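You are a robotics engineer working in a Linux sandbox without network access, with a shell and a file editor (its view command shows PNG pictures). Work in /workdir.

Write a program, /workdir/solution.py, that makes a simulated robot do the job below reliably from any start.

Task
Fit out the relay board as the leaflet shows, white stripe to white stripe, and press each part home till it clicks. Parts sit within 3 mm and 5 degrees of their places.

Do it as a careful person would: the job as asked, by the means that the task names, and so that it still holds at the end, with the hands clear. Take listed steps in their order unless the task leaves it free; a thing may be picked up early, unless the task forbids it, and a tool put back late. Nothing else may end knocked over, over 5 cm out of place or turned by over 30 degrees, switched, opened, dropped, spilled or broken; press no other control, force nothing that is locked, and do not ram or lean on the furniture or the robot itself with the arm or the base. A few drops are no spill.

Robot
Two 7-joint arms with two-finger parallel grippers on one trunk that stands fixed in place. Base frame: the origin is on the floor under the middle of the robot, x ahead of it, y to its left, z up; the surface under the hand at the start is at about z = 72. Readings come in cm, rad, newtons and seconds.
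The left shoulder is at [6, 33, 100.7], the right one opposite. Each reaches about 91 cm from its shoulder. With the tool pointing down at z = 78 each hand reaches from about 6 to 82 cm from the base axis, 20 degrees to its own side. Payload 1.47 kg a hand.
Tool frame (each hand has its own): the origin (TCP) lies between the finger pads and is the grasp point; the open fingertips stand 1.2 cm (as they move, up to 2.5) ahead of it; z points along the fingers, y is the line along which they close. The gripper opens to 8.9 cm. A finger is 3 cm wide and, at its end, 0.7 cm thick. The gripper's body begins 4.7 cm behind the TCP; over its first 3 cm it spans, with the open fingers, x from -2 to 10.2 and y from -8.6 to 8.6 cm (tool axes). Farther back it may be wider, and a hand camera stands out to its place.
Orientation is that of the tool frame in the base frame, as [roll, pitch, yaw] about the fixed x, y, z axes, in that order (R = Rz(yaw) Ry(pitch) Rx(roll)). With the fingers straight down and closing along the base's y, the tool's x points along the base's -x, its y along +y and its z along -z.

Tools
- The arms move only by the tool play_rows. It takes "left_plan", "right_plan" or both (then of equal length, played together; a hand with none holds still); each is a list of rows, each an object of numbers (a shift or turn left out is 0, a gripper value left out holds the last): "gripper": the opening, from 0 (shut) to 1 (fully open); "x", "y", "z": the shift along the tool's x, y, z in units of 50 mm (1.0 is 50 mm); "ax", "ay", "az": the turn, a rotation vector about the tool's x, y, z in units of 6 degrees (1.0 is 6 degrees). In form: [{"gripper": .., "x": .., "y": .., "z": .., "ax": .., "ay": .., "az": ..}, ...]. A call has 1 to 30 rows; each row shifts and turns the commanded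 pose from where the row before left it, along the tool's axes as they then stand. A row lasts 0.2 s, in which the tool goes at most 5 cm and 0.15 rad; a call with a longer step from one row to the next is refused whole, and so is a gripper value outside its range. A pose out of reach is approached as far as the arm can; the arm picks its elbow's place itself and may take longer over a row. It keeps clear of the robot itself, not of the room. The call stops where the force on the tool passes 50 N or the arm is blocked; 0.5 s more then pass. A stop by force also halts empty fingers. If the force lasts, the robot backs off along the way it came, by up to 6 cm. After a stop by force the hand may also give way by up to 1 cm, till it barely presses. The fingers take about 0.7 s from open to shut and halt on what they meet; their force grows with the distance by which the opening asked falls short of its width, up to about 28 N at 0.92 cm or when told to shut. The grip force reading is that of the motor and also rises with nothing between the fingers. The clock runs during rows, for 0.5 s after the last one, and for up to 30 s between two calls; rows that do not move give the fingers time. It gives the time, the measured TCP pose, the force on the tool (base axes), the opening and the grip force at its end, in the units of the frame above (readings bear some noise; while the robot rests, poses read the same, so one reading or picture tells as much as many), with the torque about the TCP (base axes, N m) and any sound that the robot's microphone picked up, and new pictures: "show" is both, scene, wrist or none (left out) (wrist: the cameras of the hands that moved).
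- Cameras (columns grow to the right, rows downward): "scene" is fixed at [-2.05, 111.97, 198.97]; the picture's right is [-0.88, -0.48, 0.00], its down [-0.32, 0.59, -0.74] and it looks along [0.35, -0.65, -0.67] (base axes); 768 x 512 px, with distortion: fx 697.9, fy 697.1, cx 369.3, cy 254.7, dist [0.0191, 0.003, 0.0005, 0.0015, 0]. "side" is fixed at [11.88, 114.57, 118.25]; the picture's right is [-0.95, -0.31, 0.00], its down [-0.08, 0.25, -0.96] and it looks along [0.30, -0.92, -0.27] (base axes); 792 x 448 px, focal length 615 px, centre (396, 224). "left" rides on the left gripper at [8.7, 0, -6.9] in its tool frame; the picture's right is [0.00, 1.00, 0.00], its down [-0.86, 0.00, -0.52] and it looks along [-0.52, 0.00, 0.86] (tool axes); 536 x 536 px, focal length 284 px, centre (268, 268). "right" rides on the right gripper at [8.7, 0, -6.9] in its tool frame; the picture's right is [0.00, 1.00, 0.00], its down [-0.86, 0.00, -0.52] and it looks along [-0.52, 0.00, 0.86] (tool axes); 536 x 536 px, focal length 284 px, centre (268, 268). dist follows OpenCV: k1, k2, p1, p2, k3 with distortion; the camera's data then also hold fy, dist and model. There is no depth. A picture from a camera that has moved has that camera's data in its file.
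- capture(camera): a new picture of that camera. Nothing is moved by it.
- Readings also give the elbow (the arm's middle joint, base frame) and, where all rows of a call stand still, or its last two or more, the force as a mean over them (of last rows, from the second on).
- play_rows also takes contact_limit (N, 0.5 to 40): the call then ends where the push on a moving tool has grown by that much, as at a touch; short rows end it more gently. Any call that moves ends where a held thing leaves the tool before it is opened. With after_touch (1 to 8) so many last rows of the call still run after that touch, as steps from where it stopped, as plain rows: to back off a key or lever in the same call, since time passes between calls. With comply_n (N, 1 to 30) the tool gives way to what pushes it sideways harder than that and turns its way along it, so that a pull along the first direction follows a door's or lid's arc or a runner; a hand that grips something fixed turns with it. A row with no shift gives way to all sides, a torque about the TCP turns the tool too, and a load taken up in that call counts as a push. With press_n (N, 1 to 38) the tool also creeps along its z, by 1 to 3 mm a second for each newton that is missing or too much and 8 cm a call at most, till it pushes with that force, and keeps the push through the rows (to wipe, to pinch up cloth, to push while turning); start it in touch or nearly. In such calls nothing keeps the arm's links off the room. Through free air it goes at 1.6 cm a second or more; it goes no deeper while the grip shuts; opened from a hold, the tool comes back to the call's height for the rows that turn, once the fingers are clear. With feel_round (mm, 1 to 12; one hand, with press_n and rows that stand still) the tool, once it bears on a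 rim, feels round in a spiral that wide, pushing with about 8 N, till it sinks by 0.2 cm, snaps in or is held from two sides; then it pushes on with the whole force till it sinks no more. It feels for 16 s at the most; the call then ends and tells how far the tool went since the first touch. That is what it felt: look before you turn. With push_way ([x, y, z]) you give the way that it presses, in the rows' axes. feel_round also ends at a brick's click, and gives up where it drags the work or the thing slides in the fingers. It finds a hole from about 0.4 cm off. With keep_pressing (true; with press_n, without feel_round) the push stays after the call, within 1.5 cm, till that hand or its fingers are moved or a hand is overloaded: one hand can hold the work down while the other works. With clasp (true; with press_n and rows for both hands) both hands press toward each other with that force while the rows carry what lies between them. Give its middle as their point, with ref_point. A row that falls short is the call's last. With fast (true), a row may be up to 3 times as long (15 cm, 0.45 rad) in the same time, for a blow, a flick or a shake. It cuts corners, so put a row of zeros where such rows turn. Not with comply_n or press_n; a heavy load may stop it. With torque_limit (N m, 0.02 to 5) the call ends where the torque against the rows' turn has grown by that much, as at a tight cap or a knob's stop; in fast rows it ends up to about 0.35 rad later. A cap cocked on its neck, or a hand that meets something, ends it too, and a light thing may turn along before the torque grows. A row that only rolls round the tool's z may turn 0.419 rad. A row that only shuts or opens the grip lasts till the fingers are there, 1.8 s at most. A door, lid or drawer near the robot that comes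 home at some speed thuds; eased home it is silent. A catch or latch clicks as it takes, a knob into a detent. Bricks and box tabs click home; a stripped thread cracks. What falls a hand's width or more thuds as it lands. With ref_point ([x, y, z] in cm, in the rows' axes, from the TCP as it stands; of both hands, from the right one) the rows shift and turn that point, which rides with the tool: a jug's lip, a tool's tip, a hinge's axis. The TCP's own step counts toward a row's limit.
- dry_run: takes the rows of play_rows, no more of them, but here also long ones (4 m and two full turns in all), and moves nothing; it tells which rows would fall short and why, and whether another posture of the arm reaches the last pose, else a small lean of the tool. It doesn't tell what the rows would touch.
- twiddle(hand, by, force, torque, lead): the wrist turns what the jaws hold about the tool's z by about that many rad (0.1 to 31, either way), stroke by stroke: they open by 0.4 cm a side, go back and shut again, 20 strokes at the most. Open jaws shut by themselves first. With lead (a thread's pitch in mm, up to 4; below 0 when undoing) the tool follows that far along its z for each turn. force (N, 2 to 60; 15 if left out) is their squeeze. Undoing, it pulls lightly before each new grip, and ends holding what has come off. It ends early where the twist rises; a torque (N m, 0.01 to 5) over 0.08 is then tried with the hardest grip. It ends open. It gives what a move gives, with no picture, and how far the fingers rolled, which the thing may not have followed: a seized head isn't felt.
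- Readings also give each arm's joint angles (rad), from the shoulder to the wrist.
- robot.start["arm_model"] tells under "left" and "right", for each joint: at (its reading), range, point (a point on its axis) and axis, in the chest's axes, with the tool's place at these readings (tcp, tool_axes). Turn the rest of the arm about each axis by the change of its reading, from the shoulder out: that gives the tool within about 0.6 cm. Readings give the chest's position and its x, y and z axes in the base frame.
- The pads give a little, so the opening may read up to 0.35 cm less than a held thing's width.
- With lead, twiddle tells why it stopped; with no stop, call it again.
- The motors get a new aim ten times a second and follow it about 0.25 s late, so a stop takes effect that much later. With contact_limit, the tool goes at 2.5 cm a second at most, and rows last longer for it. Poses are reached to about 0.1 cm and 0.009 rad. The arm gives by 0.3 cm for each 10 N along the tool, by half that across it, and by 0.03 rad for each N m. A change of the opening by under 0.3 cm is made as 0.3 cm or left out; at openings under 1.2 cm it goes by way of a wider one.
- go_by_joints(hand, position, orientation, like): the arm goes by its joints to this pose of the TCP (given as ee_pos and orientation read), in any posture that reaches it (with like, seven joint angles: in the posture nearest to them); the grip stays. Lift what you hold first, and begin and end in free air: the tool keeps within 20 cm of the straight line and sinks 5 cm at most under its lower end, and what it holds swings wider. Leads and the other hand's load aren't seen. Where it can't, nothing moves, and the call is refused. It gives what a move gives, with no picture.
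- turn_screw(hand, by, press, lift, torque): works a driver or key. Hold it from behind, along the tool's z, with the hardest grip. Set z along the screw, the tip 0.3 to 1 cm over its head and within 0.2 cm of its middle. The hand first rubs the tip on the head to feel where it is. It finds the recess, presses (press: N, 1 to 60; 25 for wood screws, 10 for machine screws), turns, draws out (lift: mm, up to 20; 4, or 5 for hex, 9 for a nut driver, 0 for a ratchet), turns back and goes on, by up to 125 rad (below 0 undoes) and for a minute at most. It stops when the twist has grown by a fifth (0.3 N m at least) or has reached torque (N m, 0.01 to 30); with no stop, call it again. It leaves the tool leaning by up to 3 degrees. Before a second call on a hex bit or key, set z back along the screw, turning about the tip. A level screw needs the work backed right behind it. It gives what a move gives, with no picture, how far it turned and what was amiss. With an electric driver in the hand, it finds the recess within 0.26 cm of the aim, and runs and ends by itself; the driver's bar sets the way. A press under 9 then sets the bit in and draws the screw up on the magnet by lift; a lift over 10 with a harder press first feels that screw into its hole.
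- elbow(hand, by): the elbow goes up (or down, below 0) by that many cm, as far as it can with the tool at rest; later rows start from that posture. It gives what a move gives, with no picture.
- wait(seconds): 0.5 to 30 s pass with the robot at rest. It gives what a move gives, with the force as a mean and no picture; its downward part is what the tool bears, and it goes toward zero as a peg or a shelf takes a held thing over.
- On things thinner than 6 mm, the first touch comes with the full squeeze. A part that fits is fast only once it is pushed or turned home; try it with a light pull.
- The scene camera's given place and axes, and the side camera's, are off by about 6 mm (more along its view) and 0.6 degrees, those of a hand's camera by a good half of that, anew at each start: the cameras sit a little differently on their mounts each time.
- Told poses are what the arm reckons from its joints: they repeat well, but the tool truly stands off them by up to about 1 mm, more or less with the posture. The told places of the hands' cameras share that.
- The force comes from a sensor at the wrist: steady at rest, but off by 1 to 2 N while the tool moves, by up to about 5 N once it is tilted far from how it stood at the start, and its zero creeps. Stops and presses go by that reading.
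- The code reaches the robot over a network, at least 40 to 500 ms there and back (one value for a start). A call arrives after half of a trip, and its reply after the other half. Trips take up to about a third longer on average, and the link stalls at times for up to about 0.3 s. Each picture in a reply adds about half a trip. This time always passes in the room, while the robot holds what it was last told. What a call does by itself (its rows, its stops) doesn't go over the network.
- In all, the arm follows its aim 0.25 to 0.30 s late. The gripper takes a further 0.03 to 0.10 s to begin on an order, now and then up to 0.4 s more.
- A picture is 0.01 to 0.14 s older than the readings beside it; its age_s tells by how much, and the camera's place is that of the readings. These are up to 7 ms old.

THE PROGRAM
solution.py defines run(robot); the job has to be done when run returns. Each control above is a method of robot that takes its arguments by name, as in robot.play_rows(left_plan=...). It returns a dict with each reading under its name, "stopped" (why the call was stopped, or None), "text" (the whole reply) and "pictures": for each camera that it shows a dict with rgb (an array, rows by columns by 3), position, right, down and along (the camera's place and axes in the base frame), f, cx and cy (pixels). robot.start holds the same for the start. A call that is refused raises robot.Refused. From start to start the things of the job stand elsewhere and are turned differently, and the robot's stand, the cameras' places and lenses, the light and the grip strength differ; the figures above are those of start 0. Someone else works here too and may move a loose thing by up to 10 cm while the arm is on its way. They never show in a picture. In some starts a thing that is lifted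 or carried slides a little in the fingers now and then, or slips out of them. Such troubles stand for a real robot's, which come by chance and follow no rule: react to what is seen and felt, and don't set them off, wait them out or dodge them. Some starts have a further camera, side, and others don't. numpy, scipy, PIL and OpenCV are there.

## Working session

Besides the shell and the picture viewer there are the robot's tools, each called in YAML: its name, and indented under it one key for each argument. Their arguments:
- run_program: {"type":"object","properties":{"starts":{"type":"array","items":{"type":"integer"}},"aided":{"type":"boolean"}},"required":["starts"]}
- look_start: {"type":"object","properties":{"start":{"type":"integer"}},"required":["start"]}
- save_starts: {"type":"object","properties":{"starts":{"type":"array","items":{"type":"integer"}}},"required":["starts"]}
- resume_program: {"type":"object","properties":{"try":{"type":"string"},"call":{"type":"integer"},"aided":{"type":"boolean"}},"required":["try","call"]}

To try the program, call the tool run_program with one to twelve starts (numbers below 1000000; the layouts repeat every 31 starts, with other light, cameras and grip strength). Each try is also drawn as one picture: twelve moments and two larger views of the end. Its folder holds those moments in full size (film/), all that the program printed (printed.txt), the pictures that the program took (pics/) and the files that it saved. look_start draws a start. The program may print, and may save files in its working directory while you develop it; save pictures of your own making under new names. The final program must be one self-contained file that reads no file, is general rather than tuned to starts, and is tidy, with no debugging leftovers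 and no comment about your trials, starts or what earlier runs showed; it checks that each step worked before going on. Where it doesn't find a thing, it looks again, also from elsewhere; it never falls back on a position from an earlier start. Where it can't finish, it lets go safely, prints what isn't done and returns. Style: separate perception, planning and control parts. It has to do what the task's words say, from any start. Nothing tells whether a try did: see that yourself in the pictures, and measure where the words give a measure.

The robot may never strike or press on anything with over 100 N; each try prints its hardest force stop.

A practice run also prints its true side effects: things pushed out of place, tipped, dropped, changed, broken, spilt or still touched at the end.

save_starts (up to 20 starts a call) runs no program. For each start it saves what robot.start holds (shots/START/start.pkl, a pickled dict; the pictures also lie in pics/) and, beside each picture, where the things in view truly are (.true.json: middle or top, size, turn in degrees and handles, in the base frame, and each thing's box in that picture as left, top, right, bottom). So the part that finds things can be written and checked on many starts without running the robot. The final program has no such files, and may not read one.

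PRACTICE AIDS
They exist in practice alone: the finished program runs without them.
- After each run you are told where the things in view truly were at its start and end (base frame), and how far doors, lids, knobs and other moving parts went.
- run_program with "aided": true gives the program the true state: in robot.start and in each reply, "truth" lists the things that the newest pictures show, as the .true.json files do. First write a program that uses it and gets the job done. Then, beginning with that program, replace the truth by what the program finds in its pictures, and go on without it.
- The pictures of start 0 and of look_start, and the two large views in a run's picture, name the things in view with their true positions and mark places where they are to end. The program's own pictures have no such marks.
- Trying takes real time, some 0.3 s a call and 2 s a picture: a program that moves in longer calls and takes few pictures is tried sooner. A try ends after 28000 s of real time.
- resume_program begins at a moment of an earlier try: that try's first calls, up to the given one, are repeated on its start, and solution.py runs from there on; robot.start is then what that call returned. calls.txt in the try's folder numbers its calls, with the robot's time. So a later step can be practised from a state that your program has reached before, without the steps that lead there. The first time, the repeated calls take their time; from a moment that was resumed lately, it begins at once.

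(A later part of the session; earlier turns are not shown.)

```bash
cd /workdir/dev; cat src/a_geometry.py src/b_models.py src/c_vision.py
```

```text
"""Fits out the relay board: red relay, three blue relays, terminal block, fuse, capacitor.

The parts lie on their sides. One hand picks a part up by the pin end of its body and passes it
to the other, which takes it by the top, lines it up with its socket in the wrist camera and
presses it home. Lengths are in cm, forces in N, poses are 4 x 4 matrices.
"""
import copy
import functools
import heapq
import itertools
import operator
import re
from collections import namedtuple

import cv2
import numpy as np
from scipy import ndimage
from scipy.optimize import least_squares
from scipy.spatial.transform import Rotation

# ======================================================================================
# Geometry
# ======================================================================================

X, Y, Z = np.eye(3)
SIGNS = np.array(list(itertools.product((-1.0, 1.0), repeat=3)))
Box = namedtuple("Box", "pose half paint")


def unit(v):
    return v / np.maximum(np.linalg.norm(v, axis=-1, keepdims=True), 1e-9)


def frame(rotation=np.eye(3), position=(0, 0, 0)):
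    pose = np.zeros(np.broadcast_shapes(np.shape(rotation)[:-2], np.shape(position)[:-1]) + (4, 4))
    pose[..., :3, :3], pose[..., :3, 3], pose[..., 3, 3] = rotation, position, 1
    return pose


def shift(*position):
    return frame(position=np.ravel(position))


def turn(axis, degrees):
    return frame(Rotation.from_rotvec(np.multiply.outer(np.radians(degrees), axis)).as_matrix())


def twist(vector):
    """The pose for a shift and a rotation vector, given as six numbers."""
    return frame(Rotation.from_rotvec(vector[..., 3:]).as_matrix(), vector[..., :3])


def untwist(pose):
    turned = Rotation.from_matrix(pose[..., :3, :3]).as_rotvec()
    return np.concatenate([pose[..., :3, 3], turned], -1)


def inverse(pose):
    back = np.swapaxes(pose[..., :3, :3], -1, -2)
    return frame(back, -(back @ pose[..., :3, 3:])[..., 0])


def carry(pose, points):
    """Points given in a pose's frame, in the outer frame. Several poses give several sets."""
    origin = pose[..., :3, 3] if pose.ndim == 2 else pose[..., None, :3, 3]
    return points @ np.swapaxes(pose[..., :3, :3], -1, -2) + origin


def apart(a, b):
    """Distance and angle in degrees between two poses."""
    step = untwist(inverse(a) @ b)
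    return np.linalg.norm(step[:3]), np.degrees(np.linalg.norm(step[3:]))


def between(a, b, share):
    return a @ twist(share * untwist(inverse(a) @ b))


def span(x, y, z, paint=None):
    """The box between the given limits."""
    limits = np.array([x, y, z], float)
    return Box(shift(limits.mean(1)), np.abs(limits[:, 1] - limits[:, 0]) / 2, paint)


def placed(pose, boxes, grow=0.0):
    return [Box(pose @ b.pose, b.half + grow, b.paint) for b in boxes]


def box_distance(box, points):
    """Signed distance of points from a box."""
    beyond = np.abs(carry(inverse(box.pose), points)) - box.half
    return np.linalg.norm(np.maximum(beyond, 0), axis=-1) + np.minimum(beyond.max(-1), 0)


def box_skin(box, pitch):
    """Points all over a box's surface."""
    axes = [np.linspace(-1, 1, int(np.ceil(2 * h / pitch)) + 1) for h in box.half]
    grid = np.stack(np.meshgrid(*axes), -1).reshape(-1, 3)
    return carry(box.pose, grid[np.abs(grid).max(1) == 1] * box.half)


def cast(eye, rays, box):
    """How many ray lengths from the eye each ray enters the box; infinite where it misses."""
    start = carry(inverse(box.pose), eye)
    ray = rays @ box.pose[:3, :3] + 1e-9
    a, b = (-box.half - start) / ray, (box.half - start) / ray
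    enter, leave = np.minimum(a, b).max(-1), np.maximum(a, b).min(-1)
    return np.where((enter < leave) & (leave > 0), enter, np.inf)


def hidden(points, eye, boxes):
    """Which points have a box between them and the eye."""
    return np.any([cast(eye, points - eye, box) < 1 for box in boxes], 0)


def box_gap(relative, half_a, half_b):
    """The widest gap that a plane leaves between two boxes; relative is b's pose in a's frame."""
    axes, offset = relative[:, :3, :3], relative[:, :3, 3]
    spread = np.abs(axes)
    gaps = [np.abs(offset) - half_a - (spread * half_b[:, None]).sum(2),
            np.abs((axes * offset[..., None]).sum(1)) - half_b - (spread * half_a[..., None]).sum(1)]
    for i in range(3):
        j, k = (i + 1) % 3, (i + 2) % 3
        reach = half_a[:, [j]] * spread[:, k] + half_a[:, [k]] * spread[:, j]
        reach += np.roll(half_b, 1, 1) * np.roll(spread[:, i], -1, 1)
        reach += np.roll(half_b, -1, 1) * np.roll(spread[:, i], 1, 1)
        distance = np.abs(offset[:, [k]] * axes[:, j] - offset[:, [j]] * axes[:, k])
        sine = np.hypot(axes[:, j], axes[:, k])
        gaps.append(np.where(sine > 0.05, (distance - reach) / np.maximum(sine, 0.05), -np.inf))
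    return np.max(gaps, (0, 2))


def clearance(poses, boxes, obstacles, enough=3.0):
    """For each pose, the gap between the boxes that ride on it and the obstacles, up to enough."""
    riding = poses[:, None] @ np.array([b.pose for b in boxes])
    halves = np.array([b.half for b in boxes])
    least, middles = np.full(len(poses), float(enough)), riding[..., :3, 3]
    if not len(poses):
        return least
    radii, hubs = np.linalg.norm(halves, axis=1) + enough, middles.mean(0)
    strays = np.linalg.norm(middles - hubs, axis=-1).max(0)
    for obstacle in obstacles:
        if (box_distance(obstacle, hubs) > radii + strays).all():
            continue
        pose, box = np.nonzero(box_distance(obstacle, middles) < radii)
        if len(pose):
            relative = inverse(obstacle.pose) @ riding[pose, box]
            np.minimum.at(least, pose, box_gap(relative, obstacle.half[None], halves[box]))
    return least


def climb(score, guesses, spread, rng, rounds=7, size=300):
    """Random search for the pose near the guesses that scores best; spread is six numbers."""
    poses, scores = guesses, score(guesses)
    for scale in np.geomspace(1, 0.06, rounds):
        best = np.argsort(-scores)[:10]
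        moves = twist(rng.normal(size=(size, 6)) * scale * np.array(spread))
        fresh = poses[rng.choice(best, size)] @ moves
        poses, scores = np.r_[poses[best], fresh], np.r_[scores[best], score(fresh)]
    return poses[scores.argmax()], scores.max()


def segment(start, end, pitch=0.25, inset=0.1):
    """Rows of (point, direction) along a straight edge."""
    start, end = np.array(start, float), np.array(end, float)
    count = max(1, round(np.linalg.norm(end - start) / pitch))
    share = inset + (1 - 2 * inset) * (np.arange(count)[:, None] + 0.5) / count
    return np.c_[start + share * (end - start), np.tile(unit(end - start), (count, 1))]


def rectangle(x, y, z, pitch=0.25, inset=0.1):
    """The edges of a level rectangle, counter-clockwise."""
    corners = [(x[1], y[1], z), (x[0], y[1], z), (x[0], y[0], z), (x[1], y[0], z)]
    return np.concatenate([segment(corners[i - 1], corners[i], pitch, inset) for i in range(4)])

# ======================================================================================
# What the things look like
# ======================================================================================

HANDS = ("left", "right")
OTHER = {"left": "right", "right": "left"}
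TABLE_GUESS = 72.0
WORK_AREA = ((20, 95), (-75, 55))
PARTS_RANGE = 50.0
FULL_OPEN = 8.88
PAD_HALF = 1.5

# The board's frame lies level with the socket tops; x points to the sockets' white stripes.
SOCKET_HEIGHT = 2.65
SOCKET_HALF = 1.654
PCB_LEVEL = -1.55
SOCKETS = {"MAIN": (3.3, 8.1), "COIL 1": (3.3, 2.7), "COIL 2": (3.3, -2.7), "COIL 3": (3.3, -8.1),
           "24 V IN": (-3.3, 6.8), "FUSE": (-3.3, 0.0), "4700 uF": (-3.3, -6.8)}
LEAFLET_ORDER = [("red relay", "MAIN"), ("blue relay", "COIL 1"), ("blue relay", "COIL 2"),
                 ("blue relay", "COIL 3"), ("terminal block", "24 V IN"), ("fuse", "FUSE"),
                 ("capacitor", "4700 uF")]
PCB_X, PCB_Y = (-7.25, 7.75), (-11.5, 11.5)
BOARD = [span((-7.7, 8.3), (-13.5, 13.5), (-SOCKET_HEIGHT, -2.25), "grey"),
         span(PCB_X, PCB_Y, (PCB_LEVEL - 0.16, PCB_LEVEL), "pcb")]
BOARD += [span((x - SOCKET_HALF, x + SOCKET_HALF), (y - SOCKET_HALF, y + SOCKET_HALF),
               (PCB_LEVEL, 0), "socket") for x, y in SOCKETS.values()]

# The holders' and the leaflet's frames lie on the table, the leaflet's at the middle of its foot.
HOLDER = span((-6.25, 6.25), (-5.5, 5.5), (0, 1.6), "holder")
LEAFLET_SLOPE = turn(Y, 27)
LEAFLET, = placed(LEAFLET_SLOPE, [span((0, 14), (-21, 21), (0, 30), "clutter")])
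CLUTTER_HEIGHT = 7.0


def board_outline():
    """Rows of (point, direction, sign); the sign is 1 where the left side is the brighter."""
    rows = [(rectangle(PCB_X, PCB_Y, PCB_LEVEL, 1.2), 0)]
    for name, (x, y) in SOCKETS.items():
        across = (y - SOCKET_HALF, y + SOCKET_HALF)
        rows.append((rectangle((x - SOCKET_HALF, x + SOCKET_HALF), across, 0, 0.6), 0))
        if name != "FUSE":
            rows.append((rectangle((x + 1.26, x + 1.632), (y - 1.318, y + 1.318), 0.01, 0.45), 1))
    return np.concatenate([np.c_[edge, np.full(len(edge), sign)] for edge, sign in rows])


BOARD_OUTLINE = board_outline()


def fingertip(width):
    """How far the fingertips stand ahead of the TCP at this opening."""
    return np.sqrt(5.5 ** 2 - (width / 2 - 0.8935) ** 2) - 3.004


def finger_boxes(width):
    tip, inner, boxes = fingertip(width), width / 2, []
    for half, y, z in ((PAD_HALF, (inner, inner + 0.7), (tip - 3.7, tip)),
                       (0.9, (inner + 0.7, inner + 1.4), (tip - 3.7, tip - 0.75)),
                       (1.5, (inner + 0.4, inner + 2.2), (tip - 5.0, tip - 3.7)),
                       (1.7, (inner + 0.2, inner + 3.6), (tip - 6.4, tip - 5.0)),
                       (1.9, (inner * 0.7, max(6.4, inner + 4.1)), (-9.0, tip - 6.4))):
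        boxes += [span((-half, half), np.multiply(side, y), z, "hand") for side in (1, -1)]
    return boxes


HAND_BODY = [span((-2.0, 2.0), (-5.2, 5.2), (-7.0, -4.7), "hand"),
             span((-3.75, 3.75), (-5.2, 5.2), (-15.0, -7.0), "hand"),
             span((-6.0, -3.75), (-1.8, 1.8), (-15.0, -8.3), "hand")]
HAND_CAMERA = span((3.75, 11.2), (-2.4, 2.4), (-11.0, -4.7), "hand")


def hand_boxes(width):
    return finger_boxes(width) + HAND_BODY + [HAND_CAMERA]


def pad_outline():
    """Edges of the open fingers that stand out in the hand's own camera."""
    y, z = FULL_OPEN / 2, fingertip(FULL_OPEN)
    edges = np.r_[segment((-1.1, y + 0.068, z), (1.0, y + 0.068, z)),
                  segment((-1.5, y + 0.028, z - 3.0), (-1.5, y + 0.028, z - 0.4)),
                  segment((1.5, y + 0.62, z - 0.123), (1.5, y + 0.3, z - 0.123), 0.1),
                  segment((1.5, y + 0.763, z - 0.9), (1.5, y + 0.763, z - 0.1))]
    return np.c_[np.r_[edges, edges * [1, -1, 1, 1, -1, 1]], np.zeros(2 * len(edges))]


BLADE_LENGTH = 1.1
BODY, GREY = 0, 1


class Kind:
    """A kind of part. Its frame lies in the body's middle; z points to its top, x to its stripe.

    half is the body's half size. Blades are (x, y, half size in x, half size in y). rolls are the
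    turns about z that leave the body as it is, which only the stripe tells apart. covers is how
    much of the body the pads take at the pin end and at the top.
    """

    def __init__(self, name, paint, half, blades, rolls, covers, **details):
        self.name, self.paint, self.half, self.covers = name, paint, np.array(half), covers
        self.rolls, self.round, self.rocks = np.array(rolls), len(rolls) > 4, "rim" in details
        x, y, self.top = half
        self.blades = [span((a - dx, a + dx), (b - dy, b + dy), (-self.top - BLADE_LENGTH, -self.top),
                            "part") for a, b, dx, dy in blades]
        self.hull = [Box(np.eye(4), self.half, "part")]
        self.edges, self.skin = [], []
        if self.round:
            self.shape_can(**details)
        else:
            self.shape_block(**details)
        for blade in self.blades:
            self.add_box(blade, GREY, 0.25)
        self.edges, self.skin = np.concatenate(self.edges), np.concatenate(self.skin)
        self.boxes = self.hull + self.blades
        self.corners = np.concatenate([carry(b.pose, SIGNS * b.half) for b in self.boxes])
        points = np.concatenate([box_skin(box, 0.3) for box in self.boxes])
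        outer = np.min([box_distance(box, points) for box in self.hull], 0) > -0.02
        self.surface = points[outer][np.unique(np.round(points[outer] * 6), True, axis=0)[1]]

    def add_edges(self, edges, sign=0):
        self.edges.append(np.c_[edges, np.full(len(edges), sign)])

    def add_skin(self, points, normals, area, paint):
        """Rows of (point, normal times area, paint)."""
        self.skin.append(np.c_[points, np.broadcast_to(normals * area, points.shape),
                               np.full(len(points), paint)])

    def add_box(self, box, paint, pitch=0.4, lids=(1, -1)):
        faces = [(axis, side) for axis in (0, 1) for side in (1, -1)] + [(2, side) for side in lids]
        for axis, side in faces:
            area = 4 * np.prod(np.delete(box.half, axis))
            if area > 0.2:
                counts = np.ceil(2 * box.half / pitch)
                axes = [(2 * np.arange(n) + 1) / n - 1 for n in counts]
                axes[axis] = [side]
                grid = np.stack(np.meshgrid(*axes), -1).reshape(-1, 3) * box.half
                self.add_skin(carry(box.pose, grid), side * np.eye(3)[axis], area / len(grid), paint)
        corners = carry(box.pose, SIGNS * box.half)
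        for i, j in itertools.combinations(range(8), 2):
            along = np.nonzero(SIGNS[i] != SIGNS[j])[0]
            if len(along) == 1 and box.half[along[0]] > 0.15:
                if along[0] == 2 or SIGNS[i, 2] in lids or SIGNS[i, 2] > 0:
                    self.add_edges(segment(corners[i], corners[j], 0.22))

    def shape_block(self, stripe=None, base=0.0, rim=None):
        x, y, top = self.half
        shoulder = top - (rim[2] if rim else 0)
        self.add_box(span((-x, x), (-y, y), (base - top, shoulder)), BODY,
                     lids=[1] * (not rim) + [-1] * (not base))
        if base:
            self.add_box(span((-x, x), (-y, y), (-top, base - top)), GREY, lids=[-1])
        if rim:
            self.hull.append(span((-rim[0], rim[0]), (-rim[1], rim[1]), (shoulder, top), "part"))
            self.add_box(self.hull[-1], BODY)
        self.stripe = np.zeros((0, 6))
        if stripe:
            across, along = stripe[:2], (-stripe[2], stripe[2])
            self.add_edges(rectangle(across, along, top, 0.22), 1)
            line = segment((np.mean(across), along[0], top), (np.mean(across), along[1], top), 0.2)
            self.stripe = np.c_[line[:, :3], np.tile(Z, (len(line), 1))]

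    def shape_can(self, stripe, chamfer, disc):
        radius, _, top = self.half
        facet = [radius * np.cos(np.pi / 16), radius * np.sin(np.pi / 16), top]
        self.hull = [Box(turn(Z, angle), np.array(facet), "part") for angle in np.arange(0, 180, 22.5)]
        out = turn(Z, np.arange(5, 360, 10))[:, :3, 0]
        for ring, z, sign in ((radius, -top, 0), (radius - chamfer, top - chamfer, 0), (disc, top, 1)):
            self.add_edges(np.c_[ring * out + z * Z, np.cross(Z, out)], sign)
        for ring, z, area in ((0.4 * radius, -top, 0.2), (0.8 * radius, -top, 0.39), (radius, top, 0.15)):
            self.add_skin(ring * out[::3] + z * Z, np.sign(z) * Z, area, GREY)
        for z in np.linspace(-0.9, 0.9, 10) * top:
            self.add_skin(radius * out[::2] + z * Z, out[::2], 4 * np.pi * radius * top / 180, GREY)
        for side in (1, -1):
            foot = radius * turn(Z, side * stripe)[:3, 0]
            ends = [foot - top * Z, foot + (top - 3 * chamfer) * Z, foot * disc / radius + top * Z]
            self.add_edges(segment(*ends[:2][::side], 0.25), 1)
            self.add_edges(segment(*[end + chamfer * Z for end in ends[1:][::side]], 0.1, 0.2), 1)
        out = turn(Z, np.linspace(-0.85, 0.85, 7) * stripe)[:, :3, 0]
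        self.stripe = np.concatenate([np.c_[radius * out + z * top * Z, out] for z in (-0.6, 0, 0.6)]
                                     + [np.c_[(radius + disc) / 2 * out + top * Z, unit(out / 3 + Z)]])

    def nearest(self, pose, expected):
        """The pose, or its twin if the part has no stripe and that is nearer to what is expected."""
        twins = [pose] if len(self.stripe) else pose @ turn(Z, self.rolls)
        return min(twins, key=lambda twin: apart(twin, expected)[1])

    def outline(self, eye):
        """The edges that show from an eye given in the part's frame."""
        core = placed(np.eye(4), self.hull, -0.1 if self.round else -0.015)
        edges = self.edges[~hidden(self.edges[:, :3], eye, core)]
        radius, distance = self.half[0], np.hypot(*eye[:2])
        if not self.round or distance < 1.5 * radius:
            return edges
        angles = np.arctan2(eye[1], eye[0]) + np.array([1, -1]) * np.arccos(radius / distance)
        feet = radius * turn(Z, np.degrees(angles))[:, :3, 0]
        sides = np.concatenate([segment(p - self.top * Z, p + self.top * Z, 0.2) for p in feet])
        return np.r_[edges, np.c_[sides, np.zeros(len(sides))]]


RELAY = dict(half=(1.38, 1.38, 1.34), rolls=(0, 90, 180, 270), covers=(1.2, 1.1), base=0.25,
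             stripe=(0.72, 1.2, 1.2),
             blades=[(0.87, 0, 0.04, 0.315), (0, 0.84, 0.315, 0.04), (0, -0.84, 0.315, 0.04),
                     (-0.7, 0, 0.315, 0.04)])
KINDS = {kind.name: kind for kind in (
    Kind("red relay", "red", **RELAY),
    Kind("blue relay", "blue", **RELAY),
    Kind("terminal block", "green", (0.725, 1.293, 1.045), rolls=(0, 180), covers=(0.8, 0.9),
         blades=[(0.27, 0, 0.04, 0.2), (-0.15, 0.8, 0.2, 0.04), (-0.15, -0.8, 0.2, 0.04)],
         stripe=(0.38, 0.64, 1.17)),
    Kind("fuse", "yellow", (0.4, 1.44, 1.085), rolls=(0, 180), covers=(0.9, 0.9),
         blades=[(0, 0.8, 0.04, 0.4), (0, -0.8, 0.04, 0.4)], rim=(0.595, 1.48, 0.38)),
    Kind("capacitor", "grey", (1.49, 1.49, 1.99), rolls=range(0, 360, 4), covers=(2.0, 1.6),
         blades=[(0, 0.5, 0.25, 0.04), (0, -0.6, 0.04, 0.25)], stripe=27, chamfer=0.06, disc=1.175))}
# ======================================================================================
# Perception: pictures and edge fitting
# ======================================================================================


PALM_ROW = 450
# The distance of a held part, judged by its size, comes out a little long and is this uncertain.
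RANGE_BIAS, RANGE_DOUBT = 0.08, 0.09
# A paint's direction among the tints (red against green, blue against green), and its depth.
PAINTS = {"red": ((0.99, -0.15), 0.45, 9), "blue": ((-0.62, 0.78), 0.22, 9),
          "yellow": ((0.15, -0.99), 0.48, 9), "green": ((-0.84, -0.54), 0.22, 9),
          "brown": ((0.74, -0.67), 0.09, 0.55)}


class Camera:
    """A wrist camera: the correction of its told place, and the tint it gives to grey things."""

    def __init__(self):
        self.mount = np.eye(4)
        self.tint = np.zeros(3, np.float32)


class View:
    """One wrist picture, with the hands as they stood when it was taken."""

    def __init__(self, hand, camera, picture, tools, widths):
        self.hand, self.camera, self.raw, self.tool = hand, camera, picture["rgb"], tools[hand]
        axes = np.c_[picture["right"], picture["down"], picture["along"]]
        self.told = frame(Rotation.from_matrix(axes).as_matrix(), picture["position"])
        self.focal = picture["f"]
        self.centre = np.array([picture["cx"], picture["cy"]]) - 0.5
        self.size = np.array([self.raw.shape[1], PALM_ROW])
        self.hands = placed(tools[hand], finger_boxes(widths[hand]))
        self.hands += placed(tools[OTHER[hand]], hand_boxes(widths[OTHER[hand]]))

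    @property
    def pose(self):
        return self.told @ self.camera.mount

    @property
    def eye(self):
        return self.pose[:3, 3]

    def pixels(self, seen):
        """Where points given in the camera's frame fall in the picture."""
        return self.centre + self.focal * seen[..., :2] / np.maximum(seen[..., 2:], 0.3)

    def project(self, points):
        return self.pixels(carry(inverse(self.pose), points))

    def at_depth(self, seen, expected, doubt=np.inf):
        """A seen point, slid along its ray by up to doubt to the distance of an expected one."""
        ray = unit(seen - self.eye)
        return seen + ray * np.clip((expected - seen) @ ray, -doubt, doubt)

    def ranged(self, seen, expected, doubts):
        """The likeliest point on the ray of a seen one, given where it is expected and how surely."""
        ray = unit(seen - self.eye)
        pull, seen = ray / doubts ** 2, seen - RANGE_BIAS * ray
        if np.linalg.norm(np.cross(expected - seen, ray)) > 0.5:
            return seen
        return seen + ray * (pull @ (expected - seen)) / (pull @ ray + RANGE_DOUBT ** -2)

    def inside(self, pixels, margin=0):
        return ((pixels >= margin) & (pixels < self.size - margin)).all(-1)

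    def colours(self):
        """Red and blue against green, and brightness, all on a log scale."""
        smooth = cv2.GaussianBlur(self.raw[:PALM_ROW].astype(np.float32), (0, 0), 0.8)
        red, green, blue = cv2.split(np.log(smooth + 6))
        return np.dstack([red - green, blue - green, (red + green + blue) / 3]) - self.camera.tint

    def silhouette(self, boxes, grow=0.0):
        """Mask of the pixels that the boxes cover."""
        canvas = np.zeros(self.size[::-1], np.uint8)
        for box in placed(inverse(self.pose), boxes, grow):
            seen = box_skin(box, 6.0)
            corners = self.pixels(seen[seen[:, 2] > 0.5])
            if len(corners) > 2:
                hull = cv2.convexHull(np.clip(corners * 8, -3e4, 3e4).astype(np.int32))
                cv2.fillConvexPoly(canvas, hull, 1, shift=3)
        return canvas > 0


def lookup(image, pixels, smooth=cv2.INTER_LINEAR):
    """An image's values at the given pixels; zero outside."""
    flat = pixels.reshape(len(pixels), -1, 2).astype(np.float32)
    return cv2.remap(image, flat, None, smooth).reshape(pixels.shape[:-1] + image.shape[2:])


def likeness(colours, paint):
    """How well colours suit a paint, from 0 to 1."""
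    red, blue = colours[..., 0], colours[..., 1]
    if paint == "grey":
        return np.clip((0.27 - np.hypot(red, blue)) / 0.13, 0, 1)
    (a, b), least, most = PAINTS[paint]
    depth, aside = a * red + b * blue, np.abs(a * blue - b * red)
    margin = np.min([depth - least, most - depth, 0.07 + 0.35 * depth - aside], 0)
    return np.clip(0.5 + margin / 0.1, 0, 1)


def find_edges(view, pixels, along, sign, reach):
    """Offset and strength of the best edge across each given bit of outline."""
    across = np.c_[along[:, 1], -along[:, 0]]
    steps = np.arange(-reach - 1.5, reach + 1.51, 0.25)
    line = pixels[:, None] + steps[:, None] * across[:, None]
    image = view.raw.astype(np.float32)
    profile = sum(lookup(image, line + k * along[:, None], cv2.INTER_CUBIC) for k in (-1, 0, 1)) / 3
    slope = 4 * ndimage.gaussian_filter1d(profile, 2.5, axis=1, order=1)
    height = np.where(sign[:, None] == 0, np.linalg.norm(slope, axis=2),
                      np.maximum(0, slope.sum(2) / 1.73 * sign[:, None]))
    middle, steps = height[:, 1:-1], steps[1:-1]
    peak = (middle > height[:, :-2]) & (middle >= height[:, 2:]) & (np.abs(steps) <= reach)
    merit = np.where(peak, np.sqrt(middle) * np.exp(-(steps / reach) ** 2), 0)
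    best, rows = merit.argmax(1), np.arange(len(pixels))
    a, b, c = (height[rows, best + k] for k in range(3))
    offset = steps[best] + 0.125 * (a - c) / np.minimum(a - 2 * b + c, -1e-6)
    contrast = b / (3.0 + 0.04 * profile[rows, best + 1].mean(1))
    return across, offset, np.where(merit.max(1) > 0, np.clip(contrast - 0.5, 0, 1), 0)


def edge_equations(view, pose, outline, reach):
    """For each bit of outline in view: its change with the pose, its offset and its weight."""
    seen_from = inverse(view.pose) @ pose
    seen = carry(seen_from, outline[:, :3])
    pixels = view.pixels(seen)
    along = view.pixels(seen + 0.01 * outline[:, 3:6] @ seen_from[:3, :3].T) - pixels
    usable = view.inside(pixels, reach + 3) & (seen[:, 2] > 2)
    usable &= np.linalg.norm(along, axis=1) * seen[:, 2] > 0.002 * view.focal
    if not usable.any():
        return np.zeros((0, 6)), np.zeros((0, 2)), np.zeros(0), np.zeros(0)
    outline, seen, pixels, along = outline[usable], seen[usable], pixels[usable], unit(along[usable])
    across, offset, weight = find_edges(view, pixels, along, outline[:, 6], reach)
    ray = np.c_[across, -(across * seen[:, :2]).sum(1) / seen[:, 2]] * view.focal / seen[:, 2:]
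    push = ray @ seen_from[:3, :3]
    change = np.c_[push, np.cross(outline[:, :3], push)]
    return change, across * view.focal / seen[:, 2:], offset, weight


Fit = namedtuple("Fit", "pose information support")


def fit_edges(pose, views, outline_of, reaches, leeway, play=0.04):
    """Moves a model till its outline lies on the pictures' edges.

    outline_of(view, pose) gives the bits in sight. leeway is how far the pose may be off, as six
    numbers; play is how far each picture's told place may be. support is the share of the
    outline that ends on an edge.
    """
    first, slips = pose, np.zeros(2 * len(views))
    prior = 1 / np.r_[leeway, np.full(len(slips), play if len(views) > 1 else 1e-4)] ** 2
    for reach in reaches:
        blocks = []
        for i, view in enumerate(views):
            change, slide, offset, weight = edge_equations(view, pose, outline_of(view, pose), reach)
            spread = np.zeros((len(offset), len(slips)))
            spread[:, 2 * i:2 * i + 2] = slide
            blocks.append(np.c_[change, spread, offset, weight])
        table = np.concatenate(blocks)
        change, offset, weight = table[:, :-2], table[:, -2], table[:, -1]
        gone = np.r_[untwist(inverse(first) @ pose), np.zeros(len(slips))]
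        step = np.r_[np.zeros(6), slips]
        for scale in np.geomspace(reach, max(0.4, reach / 4), 4):
            trust = weight / (1 + ((offset - change @ step) / scale) ** 2) ** 2 / 0.7 ** 2
            information = change.T @ (change * trust[:, None]) + np.diag(prior)
            step = np.linalg.solve(information, change.T @ (trust * offset) - prior * gone)
        pose, slips = pose @ twist(step[:6]), step[6:]
    hits = weight * np.exp(-((offset - change @ step) / 0.9) ** 2)
    return Fit(pose, information[:6, :6], hits.sum() / max(len(hits), 20))


def ground_grid(x, y, z, pitch):
    axes = np.meshgrid(np.arange(*x, pitch), np.arange(*y, pitch), indexing="ij")
    return np.stack(np.broadcast_arrays(*axes, z), -1)
```

```bash
cd /workdir/dev; cat src/d_room.py src/e_parts.py
```

```text
# ======================================================================================
# Perception: the board, the cameras' true places and the rest of the table
# ======================================================================================


def pattern_score(views, pattern, blur):
    """A function that tells how well poses of a pattern match the views, up to about 1.

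    A pattern has rows of a point, how green it is and how much brighter than its surroundings.
    """
    cues = []
    for view in views:
        red, blue, bright = cv2.split(view.colours())
        is_open = np.float32(~view.silhouette(view.hands, 0.15))
        green = np.clip(8 * np.minimum(-red - 0.11, 0.05 - blue), -1, 1)
        around = [cv2.GaussianBlur(layer, (0, 0), 4 * blur) for layer in (bright * is_open, is_open)]
        brighter = np.clip(2 * (bright - around[0] / (around[1] + 1e-3)), -1, 1)
        cues.append(cv2.GaussianBlur(np.dstack([green * is_open, brighter * is_open]), (0, 0), blur))

    def score(poses):
        points = carry(poses, pattern[:, :3])
        seen = sum(lookup(cue, view.project(points)) for view, cue in zip(views, cues))
        return (seen * pattern[:, 3:]).sum((1, 2)) / np.abs(pattern[:, 3:]).sum() / len(views)

    return score


def board_pattern():
    flat = ground_grid((-9.0, 9.6), (-13.5, 13.6), PCB_LEVEL, 0.9).reshape(-1, 3)
    off_socket = np.min([box_distance(b, flat) for b in BOARD[2:]], 0) > 0.6
    on_pcb = box_distance(BOARD[1], flat) < 0.01
    rows = [np.c_[flat, 2.0 * on_pcb - 1, 0 * on_pcb][off_socket]]
    for name, (x, y) in SOCKETS.items():
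        for dx, dy in itertools.product((-1.446, -0.7, 0.6, 1.446), (-1.1, -0.4, 0.4, 1.1)):
            bright = 2 * np.sign(dx) if abs(dx) > 1 and name != "FUSE" else 0
            rows.append([[x + dx, y + dy, 0, -2, bright]])
    return np.concatenate(rows)


def rim_pattern(inside, outside):
    """The pattern of a bright thing on the table, from points in and round its outline."""
    return np.concatenate([np.c_[points, np.tile([0, sign / len(points)], (len(points), 1))]
                           for points, sign in ((inside, 1), (outside, -1))])


def fit_board(view, pose, reaches, cover=()):
    """The board's pose as one picture shows it; cover lists boxes that may stand in the way."""
    def outline_of(view, pose):
        boxes = placed(pose, BOARD[2:], -0.02) + placed(np.eye(4), view.hands + list(cover), 0.15)
        return BOARD_OUTLINE[~hidden(carry(pose, BOARD_OUTLINE[:, :3]), view.eye, boxes)]

    return fit_edges(pose, [view], outline_of, reaches, [1, 1, 1, 0.02, 0.02, 0.05])


def sight_board(view, guesses, spread, rng):
    """The fit of the board near the best of the guesses, or None."""
    score = pattern_score([view], board_pattern(), 1.5)
    pose, match = max((climb(score, guess[None], spread, rng) for guess in guesses),
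                      key=lambda found: found[1])
    fit = fit_board(view, pose, (4, 3, 2, 1.5))
    return fit if match > 0.25 and fit.support > 0.5 else None


def find_board(view, rng):
    """The board's pose from one picture, or None."""
    grid = ground_grid(*WORK_AREA, TABLE_GUESS + SOCKET_HEIGHT + PCB_LEVEL, 0.5)
    green = likeness(view.colours(), "green")
    share = ndimage.uniform_filter(lookup(green, view.project(grid)), 32)
    for _ in range(3):
        x, y, _ = grid[np.unravel_index(share.argmax(), share.shape)]
        guesses = shift(x, y, TABLE_GUESS + SOCKET_HEIGHT) @ turn(Z, np.arange(0, 360, 90))
        fit = sight_board(view, guesses, [1.5, 2.5, 0.2, 0, 0, 0.25], rng)
        if fit:
            return fit.pose
        share[np.hypot(grid[..., 0] - x, grid[..., 1] - y) < 12] = 0
    return None


def sight_fingers(views):
    """The fit of a hand's open fingers in the mean of its pictures, which blurs all else."""
    mean = copy.copy(views[0])
    mean.raw = np.mean([view.raw for view in views], 0)
    leeway = [1, 1, 1, 0.03, 0.03, 0.03]
    return fit_edges(mean.tool, [mean], lambda view, pose: pad_outline(), (7, 4, 2), leeway)


def calibrate(views, board, rng):
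    """Sets the cameras' mounts and tints from their views of the board; returns its pose."""
    sightings, cameras = [], {view.hand: view.camera for view in views}

    def note(view, fit, truly):
        seen = inverse(view.pose) @ fit.pose
        lever = np.eye(6)
        lever[:3, 3:] = np.cross(np.eye(3), inverse(seen)[:3, 3])
        arm_error = lever @ np.diag([0.04] * 3 + [0.001] * 3) ** 2 @ lever.T
        weight = np.linalg.cholesky(np.linalg.inv(np.linalg.inv(fit.information) + arm_error)).T
        sightings.append((view, seen, weight, truly))

    def unpack(x):
        return shift(x[:3]) @ turn(Z, np.degrees(x[3])), dict(zip(cameras, twist(x[4:].reshape(-1, 6))))

    def misfit(x):
        board, mounts = unpack(x)
        rows = [weight @ untwist(inverse(view.told @ mounts[view.hand] @ seen) @ truly(board))
                for view, seen, weight, truly in sightings]
        play = x[4:].reshape(-1, 6) / ([0.4] * 3 + [0.007] * 3)
        return np.r_[np.ravel(rows), play.ravel(), (x[2] - SOCKET_HEIGHT - TABLE_GUESS) / 0.04]

    for hand, camera in cameras.items():
        own, greys = [view for view in views if view.hand == hand], []
        fingers = sight_fingers(own)
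        if fingers.support > 0.7:
            note(own[0], fingers, lambda board, tool=own[0].tool: tool)
        for view in own:
            fit = sight_board(view, [board], [0.5, 0.5, 0.3, 0, 0, 0.01], rng)
            if fit:
                note(view, fit, lambda board: board)
                tops = view.project(carry(fit.pose, np.array([(x - 1.2, y - 1, 0) for x, y in SOCKETS.values()])))
                greys += list(lookup(view.colours(), tops[None])[0, view.inside(tops, 3)])
        if greys:
            camera.tint = camera.tint + np.float32(np.median(greys, 0) * [1, 1, 0])
    start = np.r_[untwist(board)[[0, 1, 2, 5]], np.zeros(6 * len(cameras))]
    board, mounts = unpack(least_squares(misfit, start, loss="soft_l1", f_scale=2).x)
    for hand, camera in cameras.items():
        camera.mount = mounts[hand]
    return board


def find_leaflet(views, board, rng):
    """The pose of the leaflet that stands behind the board."""
    def border(grow):
        foot = [(-min(grow, 0), y, 0) for y in np.linspace(-19, 19, 14)]
        sides = [(0, side * (21 + grow), z) for side in (1, -1) for z in np.linspace(1.5, 9, 7)]
        points = carry(LEAFLET_SLOPE, np.array([(0, y, x) for x, y, _ in foot] + sides))
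        points[:len(foot), 0] -= max(grow, 0)
        return points

    score = pattern_score(views, rim_pattern(border(-0.6), border(0.8)), 2.0)
    places = ground_grid((9, 24), (-18, 18), -SOCKET_HEIGHT, 1.0).reshape(-1, 3)
    guesses = board @ frame(position=places)
    return climb(score, guesses, [0.8, 2, 0, 0, 0, 0.06], rng)[0]


def find_holders(views, board, rng):
    """The poses of the white blocks on both sides of the board."""
    x, y, top = HOLDER.half * [1, 1, 2]
    inside = rectangle((0.7 - x, x - 0.7), (0.7 - y, y - 0.7), top, 1.5)[:, :3]
    outside = rectangle((-x - 1.3, x + 1.3), (-y - 1.3, y + 1.3), 0.5, 1.5)[:, :3]
    score = pattern_score(views, rim_pattern(inside, outside), 3.0)
    outline = rectangle((-x, x), (-y, y), top, 0.7)
    outline = np.c_[outline, np.ones(len(outline))]

    def outline_of(view, pose):
        return outline[~hidden(carry(pose, outline[:, :3]), view.eye, view.hands)]

    holders = []
    for across in ((16, 34), (-34, -16)):
        places = ground_grid((-14, 6), across, -SOCKET_HEIGHT, 1.5).reshape(-1, 3)
        guesses = board @ frame(position=places)
        pose, _ = climb(score, guesses, [1, 1, 0, 0, 0, 0.15], rng)
        fit = fit_edges(pose, views, outline_of, (6, 3, 2), [1, 1, 1e-3, 1e-4, 1e-4, 0.1])
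        if fit.support > 0.4:
            holders.append(fit.pose)
    return holders
# ======================================================================================
# Perception: the parts
# ======================================================================================

SURFACES = ("table", "grey", "pcb", "socket", "holder", "clutter", "hand", "part")
PLAIN_STRIPE = 0.15
COLOUR_BINS = (np.array([-1.5, -2.0, 1.5]), np.array([0.03, 0.03, 0.12]), (100, 100, 36))


class Evidence:
    """What a picture's pixels say for something standing in front of the known things."""

    def __init__(self, view, known, table, place=None, radius=7.0):
        self.view, self.low, high = view, np.zeros(2, int), view.size
        if place is not None:
            middle = view.project(place)
            reach = radius * view.focal / np.linalg.norm(place - view.eye)
            self.low = np.clip(middle - reach, 0, view.size - 8).astype(int)
            high = np.clip(middle + reach, self.low + 8, view.size).astype(int)
        self.window = window = np.s_[self.low[1]:high[1], self.low[0]:high[0]]
        pixels = np.stack(np.meshgrid(*map(np.arange, self.low, high)), -1)
        rays = np.dstack([(pixels - view.centre) / view.focal, np.ones(pixels.shape[:2])])
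        rays = rays @ view.pose[:3, :3].T
        self.depth = (view.eye[2] - table) / np.maximum(-rays[..., 2], 1e-3)
        surface = np.zeros(self.depth.shape, int)
        for box in known + view.hands:
            covered = np.nonzero(view.silhouette([box])[window])
            depth = cast(view.eye, rays[covered], box)
            nearer = depth < self.depth[covered]
            covered = covered[0][nearer], covered[1][nearer]
            self.depth[covered], surface[covered] = depth[nearer], SURFACES.index(box.paint)
        self.colours = view.colours()[window]
        self.novelty = np.zeros(surface.shape, np.float32)
        for index in np.unique(surface):
            self.novelty[surface == index] = rarity(self.colours[surface == index])

    def support(self, paint):
        """From -1 where a pixel isn't of this paint to 1 where it is and the background isn't."""
        return likeness(self.colours, paint) * (1 + self.novelty) - 1

    def edges(self):
        """Each pixel's edge as a vector up to 1 long, at twice the angle of the edge's run."""
        image = cv2.GaussianBlur(self.view.raw[self.window].astype(np.float32), (0, 0), 0.8)
        down, across = np.gradient(image, axis=(0, 1)) / (3 + 0.04 * image.mean(2, keepdims=True))
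        field = ((down - 1j * across) ** 2).sum(2) / (1 + (down ** 2 + across ** 2).sum(2))
        return ndimage.gaussian_filter(field, 1.0)

    def read(self, points):
        """Rows and columns of the points' pixels, and whether each point is in sight."""
        seen = carry(inverse(self.view.pose), points)
        pixels = np.rint(self.view.pixels(seen) - self.low).astype(int)
        kept = np.clip(pixels, 0, np.array(self.depth.shape[::-1]) - 1)
        at = kept[..., 1], kept[..., 0]
        return at, (kept == pixels).all(-1) & (seen[..., 2] < self.depth[at] + 0.4) & (seen[..., 2] > 2)


def rarity(colours):
    """Near 1 for the colours that few of the given ones share."""
    low, step, shape = COLOUR_BINS
    bins = np.clip((colours - low) / step, 0, np.array(shape) - 1).astype(int)
    bins -= bins.min(0)
    counts = np.zeros(bins.max(0) + 1, np.float32)
    np.add.at(counts, tuple(bins.T), 1 / (len(bins) * step.prod()))
    density = ndimage.gaussian_filter(counts, (0.8, 0.8, 1.5), mode="constant")[tuple(bins.T)]
    return 1 / (1 + (density / 15) ** 2)


def part_score(kind, evidences):
    """A function that gives, for poses of a part, the area that it explains in each picture."""
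    layers = [np.dstack([e.support(kind.paint), e.support("grey")]) for e in evidences]
    points, normals, paints = kind.skin[:, :3], kind.skin[:, 3:6], kind.skin[:, 6].astype(int)
    below = points[:, 2] < -kind.top - 0.01

    def score(poses):
        total, world = [], carry(poses, points)
        for evidence, layer in zip(evidences, layers):
            eye = carry(inverse(poses), evidence.view.eye[None])
            rays = unit(eye - points)
            area = np.maximum(0, (rays * normals).sum(-1))
            rise = (-kind.top - points[below, 2:]) / np.maximum(rays[:, below, 2:], 1e-3)
            through = points[below, :2] + rise * rays[:, below, :2]
            area[:, below] *= 2 * (np.abs(through) > kind.half[:2]).any(-1)
            at, in_sight = evidence.read(world)
            total.append((area * in_sight * layer[(*at, paints)]).sum(1))
        return np.array(total)

    return score


def vote(kind, evidences, grid, allowed, count):
    """The likeliest places of a part on a grid of points, from how it looks in several views."""
    total, seen = 0, 1.0
    for evidence in evidences:
        at, in_sight = evidence.read(grid)
        total = total + in_sight * np.maximum(evidence.support(kind.paint)[at], 0)
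        seen = seen + in_sight
    share = total / seen
    width = 0.55 * np.sqrt(kind.half[1] * kind.top) / 0.5
    blob = ndimage.gaussian_filter(share, (0, width, width))
    blob -= 0.7 * ndimage.gaussian_filter(share, (0, 3 * width, 3 * width))
    blob, places = blob * allowed, []
    while len(places) < count and blob.max() > 0.06:
        places.append(grid[np.unravel_index(blob.argmax(), blob.shape)])
        blob[np.linalg.norm(grid[..., :2] - places[-1][:2], axis=-1) < 2.5] = 0
    return places


def visible_outline(kind, pose, view, known):
    outline = kind.outline(carry(inverse(pose), view.eye))
    cover = [box for box in known + view.hands if box.paint != "pcb"]
    return outline[~hidden(carry(pose, outline[:, :3]), view.eye, cover)]


def fit_part(kind, pose, views, known, reaches, leeway=(0.5, 0.5, 0.5, 0.15, 0.15, 0.15)):
    return fit_edges(pose, views, lambda view, pose: visible_outline(kind, pose, view, known),
                     reaches, leeway)


def pad_frame(kind, pose, closing):
    """A frame in a pinched part whose y is square to the two faces that lie on the pads."""
    x, y, _ = closing @ pose[:3, :3]
    roll = np.degrees(np.arctan2(-x, y))
    return turn(Z, roll if kind.round else 90 * np.round(roll / 90))


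def settled(kind, pose, tool):
    """The pose that a part takes when the pads of this tool shut on it."""
    closing = tool[:3, 1]
    across = (pose @ pad_frame(kind, pose, closing))[:3, 1]
    squared = Rotation.align_vectors(closing, across)[0].as_matrix() @ pose[:3, :3]
    return frame(squared, pose[:3, 3] + closing * ((tool - pose)[:3, 3] @ closing))


def fit_pinched(kind, pose, tool, views):
    """Fits a part that lies flat on both pads; one with a narrow rim may rock between them."""
    pads = pad_frame(kind, pose, tool[:3, 1])

    def outline_of(view, pose):
        outline = visible_outline(kind, pose @ inverse(pads), view, [])
        return np.c_[outline[:, :3] @ pads[:3, :3], outline[:, 3:6] @ pads[:3, :3], outline[:, 6]]

    start = frame(settled(kind, pose, tool)[:3, :3], pose[:3, 3]) @ pads
    leeway = [0.3, 0.3, 0.3, 0.03 if kind.rocks else 0.004, 0.03, 0.05 if kind.round else 0.003]
    fit = fit_edges(start, views, outline_of, (2.5, 2, 1.5), leeway)
    return fit._replace(pose=fit.pose @ inverse(pads))


def find_stripe(kind, pose, evidences):
    """The pose turned so that x points to the white stripe, and by how much that turn wins."""
    if not len(kind.stripe):
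        return pose, 0.0
    poses = pose @ turn(Z, kind.rolls)
    points = carry(poses, kind.stripe[:, :3])
    normals = kind.stripe[:, 3:] @ np.swapaxes(poses[:, :3, :3], 1, 2)
    whites, weights = [], []
    for evidence in evidences:
        at, in_sight = evidence.read(points)
        facing = (unit(evidence.view.eye - points) * normals).sum(-1)
        weight = in_sight * np.clip(4 * facing - 0.8, 0, 1)
        red, blue, bright = np.moveaxis(evidence.colours[at], -1, 0)
        white = bright - (red + blue) / 3 + np.minimum(np.minimum(red, blue), 0)
        whites.append(white - (white * weight).sum(0) / (weight.sum(0) + 1e-6))
        weights.append(weight)
    white, weight = np.hstack(whites), np.hstack(weights)
    total = weight.sum(1) + 2
    mean = (white * weight).sum(1) / total
    whiteness = mean - 0.6 * np.sqrt(((white - mean[:, None]) ** 2 * weight).sum(1) / total)
    best = whiteness.argmax()
    away = np.abs((kind.rolls - kind.rolls[best] + 180) % 360 - 180) > 45
    lead = whiteness[best] - whiteness[away].max()
    return (poses[best] if lead > PLAIN_STRIPE else pose), lead


Sighting = namedtuple("Sighting", "pose support convincing merit")
QUARTER_TURNS = frame(Rotation.create_group("O").as_matrix())
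RESTING_TURNS = (turn(Z, np.arange(0, 360, 15))[:, None] @ np.r_[
    turn(Y, 90) @ turn(Z, np.arange(0, 360, 90)), turn(Y, np.array([0, 180]))]).reshape(-1, 4, 4)
SLIDING = np.array([0.08, 0.08, 0.25])
merit = operator.attrgetter("merit")
NUDGE = np.array([0.3, 0.3, 0.3, 0.1, 0.1, 0.1])


class Finder:
    """Finds the pose of a part that is near a place in some views."""

    def __init__(self, kind, place, views, known, table, rng):
        self.kind, self.views, self.known, self.table, self.rng = kind, views, known, table, rng
        self.evidences = [Evidence(view, known, table, place) for view in views]
        self.areas = part_score(kind, self.evidences)

    def score(self, poses):
        sunk = self.table - 0.1 - carry(poses, self.kind.corners)[..., 2].min(1)
        return self.areas(poses).mean(0) - 5 * np.maximum(sunk, 0)

    def polish(self, pose):
        """The sighting that results from laying the outline on the edges near a pose."""
        scale = min(view.focal / np.linalg.norm(view.eye - pose[:3, 3]) for view in self.views)
        wide = float(np.clip(round(0.35 * scale), 3, 8))
        pose = fit_part(self.kind, pose, self.views, self.known, (wide, 0.7 * wide)).pose
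        for reaches in ((3.5, 2.5), (2, 1.5)):
            pose, stripe = find_stripe(self.kind, pose, self.evidences)
            pose, _, support = fit_part(self.kind, pose, self.views, self.known, reaches)
        fill = self.areas(pose[None])[:, 0] / (4 * self.kind.half[1] * self.kind.top)
        painted = fill.mean() > 0.3
        needed = 0.48 if painted and fill.min() > 0.1 else 0.6 if painted or stripe > 0.45 else 0.75
        # Shadows look much like a grey part, so that paint counts for less.
        worth = support + fill.mean() * (0.3 if self.kind.paint == "grey" else 1)
        return Sighting(pose, support, support > needed, worth + 0.5 * (support > needed))

    def near(self, pose):
        """The sighting near a known pose."""
        found, _ = climb(self.score, pose[None], NUDGE, self.rng, 6, 120)
        return max(map(self.polish, (pose, found)), key=merit)

    def anyhow(self, place):
        """The sighting near a place, whichever way the part lies."""
        guesses = shift(place) @ RESTING_TURNS
        guesses = frame(position=self.rng.normal(size=(len(guesses), 3)) * 0.5) @ guesses
        pose, _ = climb(self.score, guesses, 2 * NUDGE, self.rng, 5, 120)
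        rivals = np.r_[pose @ QUARTER_TURNS, shift(pose[:3, 3]) @ RESTING_TURNS]
        axes = rivals[:, :3, 2]
        sector = np.round(np.arctan2(axes[:, 1], axes[:, 0]) * 4 / np.pi) % 8
        sector = np.where(np.abs(axes[:, 2]) > 0.7, 9 + np.sign(axes[:, 2]), sector)
        firsts = [climb(self.score, rivals[sector == s], NUDGE, self.rng, 3, 60) for s in set(sector)]
        firsts.sort(key=lambda found: -found[1])
        finals = [climb(self.score, p[None], 0.7 * NUDGE, self.rng, 4, 80)[0] for p, _ in firsts[:3]]
        best = max(map(self.polish, finals), key=merit)
        return max(best, self.reversed(best.pose), key=merit)

    def reversed(self, pose):
        """The sighting with the top where a pose has the pins."""
        flips = pose @ turn(X, 180) @ turn(Z, self.kind.rolls)
        return self.polish(flips[self.score(flips).argmax()])

    def slides(self, pose, tool, swing):
        """The poses whose outlines match best, of those that sliding between the pads leads to."""
        moves = ground_grid((-1.8, 1.8), (-1.2, 2.1), 0, 0.12) @ tool[:3, [0, 2, 1]].T
        turned = turn(tool[:3, 1], np.arange(-swing, swing + 1, 5)) @ pose
        turned[:, :3, 3] = pose[:3, 3]
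        matched, counted = np.zeros((2, len(turned), *moves.shape[:2]))
        for evidence in self.evidences:
            view, edges = evidence.view, evidence.edges()
            for i, each in enumerate(turned):
                outline = self.kind.outline(carry(inverse(each), view.eye))
                points, ahead = (carry(each, outline[:, :3] + k * outline[:, 3:6]) for k in (0, 0.01))
                run = unit(view.project(ahead) - view.project(points)) @ [1, -1j]
                at, in_sight = evidence.read(points + moves[:, :, None])
                matched[i] += (in_sight * (edges[at] * run ** 2).real).sum(-1)
                counted[i] += in_sight.sum(-1)
        match = matched / (counted + 20)
        peaks = np.argwhere(match == ndimage.maximum_filter(match, 3))
        return [shift(moves[j, k]) @ turned[i] for i, j, k in peaks[np.argsort(-match[tuple(peaks.T)])[:6]]]

    def pinched(self, expected, tool):
        """The pose of a part in the fingers of a tool, by the first view above all, or None."""
        kind, views, place = self.kind, self.views, expected[:3, 3]
        # The fewer the views, the more it counts that a pose is as expected.
        habit = 1.0 if len(views) == 1 else 0.25

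        def rating(fit):
            tilt, distance = np.linalg.norm((fit.pose - expected)[:3, 2:], axis=0)
            return fit.support - habit * (min(tilt, 0.15) + 0.25 * max(distance - 0.3, 0))

        def fits_of(sighting):
            seen = kind.nearest(sighting.pose, expected)
            askew = Fit(seen, None, sighting.support - 0.15 * habit)
            return [fit_pinched(kind, seen, tool, views), askew]

        starts = [shift(aside * tool[:3, 1] - drop * Z) @ expected
                  for aside in (-0.1, 0.1) for drop in (-0.2, 0, 0.2, 0.4, 0.6)]
        starts += self.slides(settled(kind, expected, tool), tool, 20 if len(views) == 1 else 50)
        fits = [fit_pinched(kind, start, tool, views) for start in starts]
        fit = max(fits + fits_of(self.near(expected)), key=rating)
        if fit.support < 0.5:
            rivals = fits_of(self.anyhow(place)) + fits_of(self.reversed(fit.pose))
            fit = max([fit] + rivals, key=rating)
        starts = [find_stripe(kind, fit.pose, self.evidences)[0]]
        if kind.round:
            starts += list(fit.pose @ turn(Z, np.array([-18, -12, -6, 6, 12, 18])))
        fit = max([fit] + [fit_pinched(kind, start, tool, views) for start in starts], key=rating)
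        if fit.support < 0.35:
            return None
        if len(views) > 1:
            return fit_part(kind, fit.pose, views[:1], [], (2, 1.5), [0.05] * 3 + [0.003] * 3).pose
        return frame(fit.pose[:3, :3], views[0].ranged(fit.pose[:3, 3], place, SLIDING))


def best_views(views, place, known, count):
    """Near views, from different sides, in which nothing known hides a place."""
    around = place + np.r_[np.eye(3), -np.eye(3)[:2]]
    worth, chosen = np.zeros(len(views)), []
    for i, view in enumerate(views):
        in_sight = view.inside(view.project(around), 8) & ~hidden(around, view.eye, known + view.hands)
        worth[i] = in_sight.mean() ** 3 / np.linalg.norm(view.eye - place)
    rays = unit(np.array([view.eye for view in views]) - place)
    while len(chosen) < count and worth.max() > 0.002:
        chosen.append(worth.argmax())
        worth *= np.minimum(1, np.linalg.norm(rays - rays[chosen[-1]], axis=1) / 0.6)
    return [views[i] for i in chosen]
```

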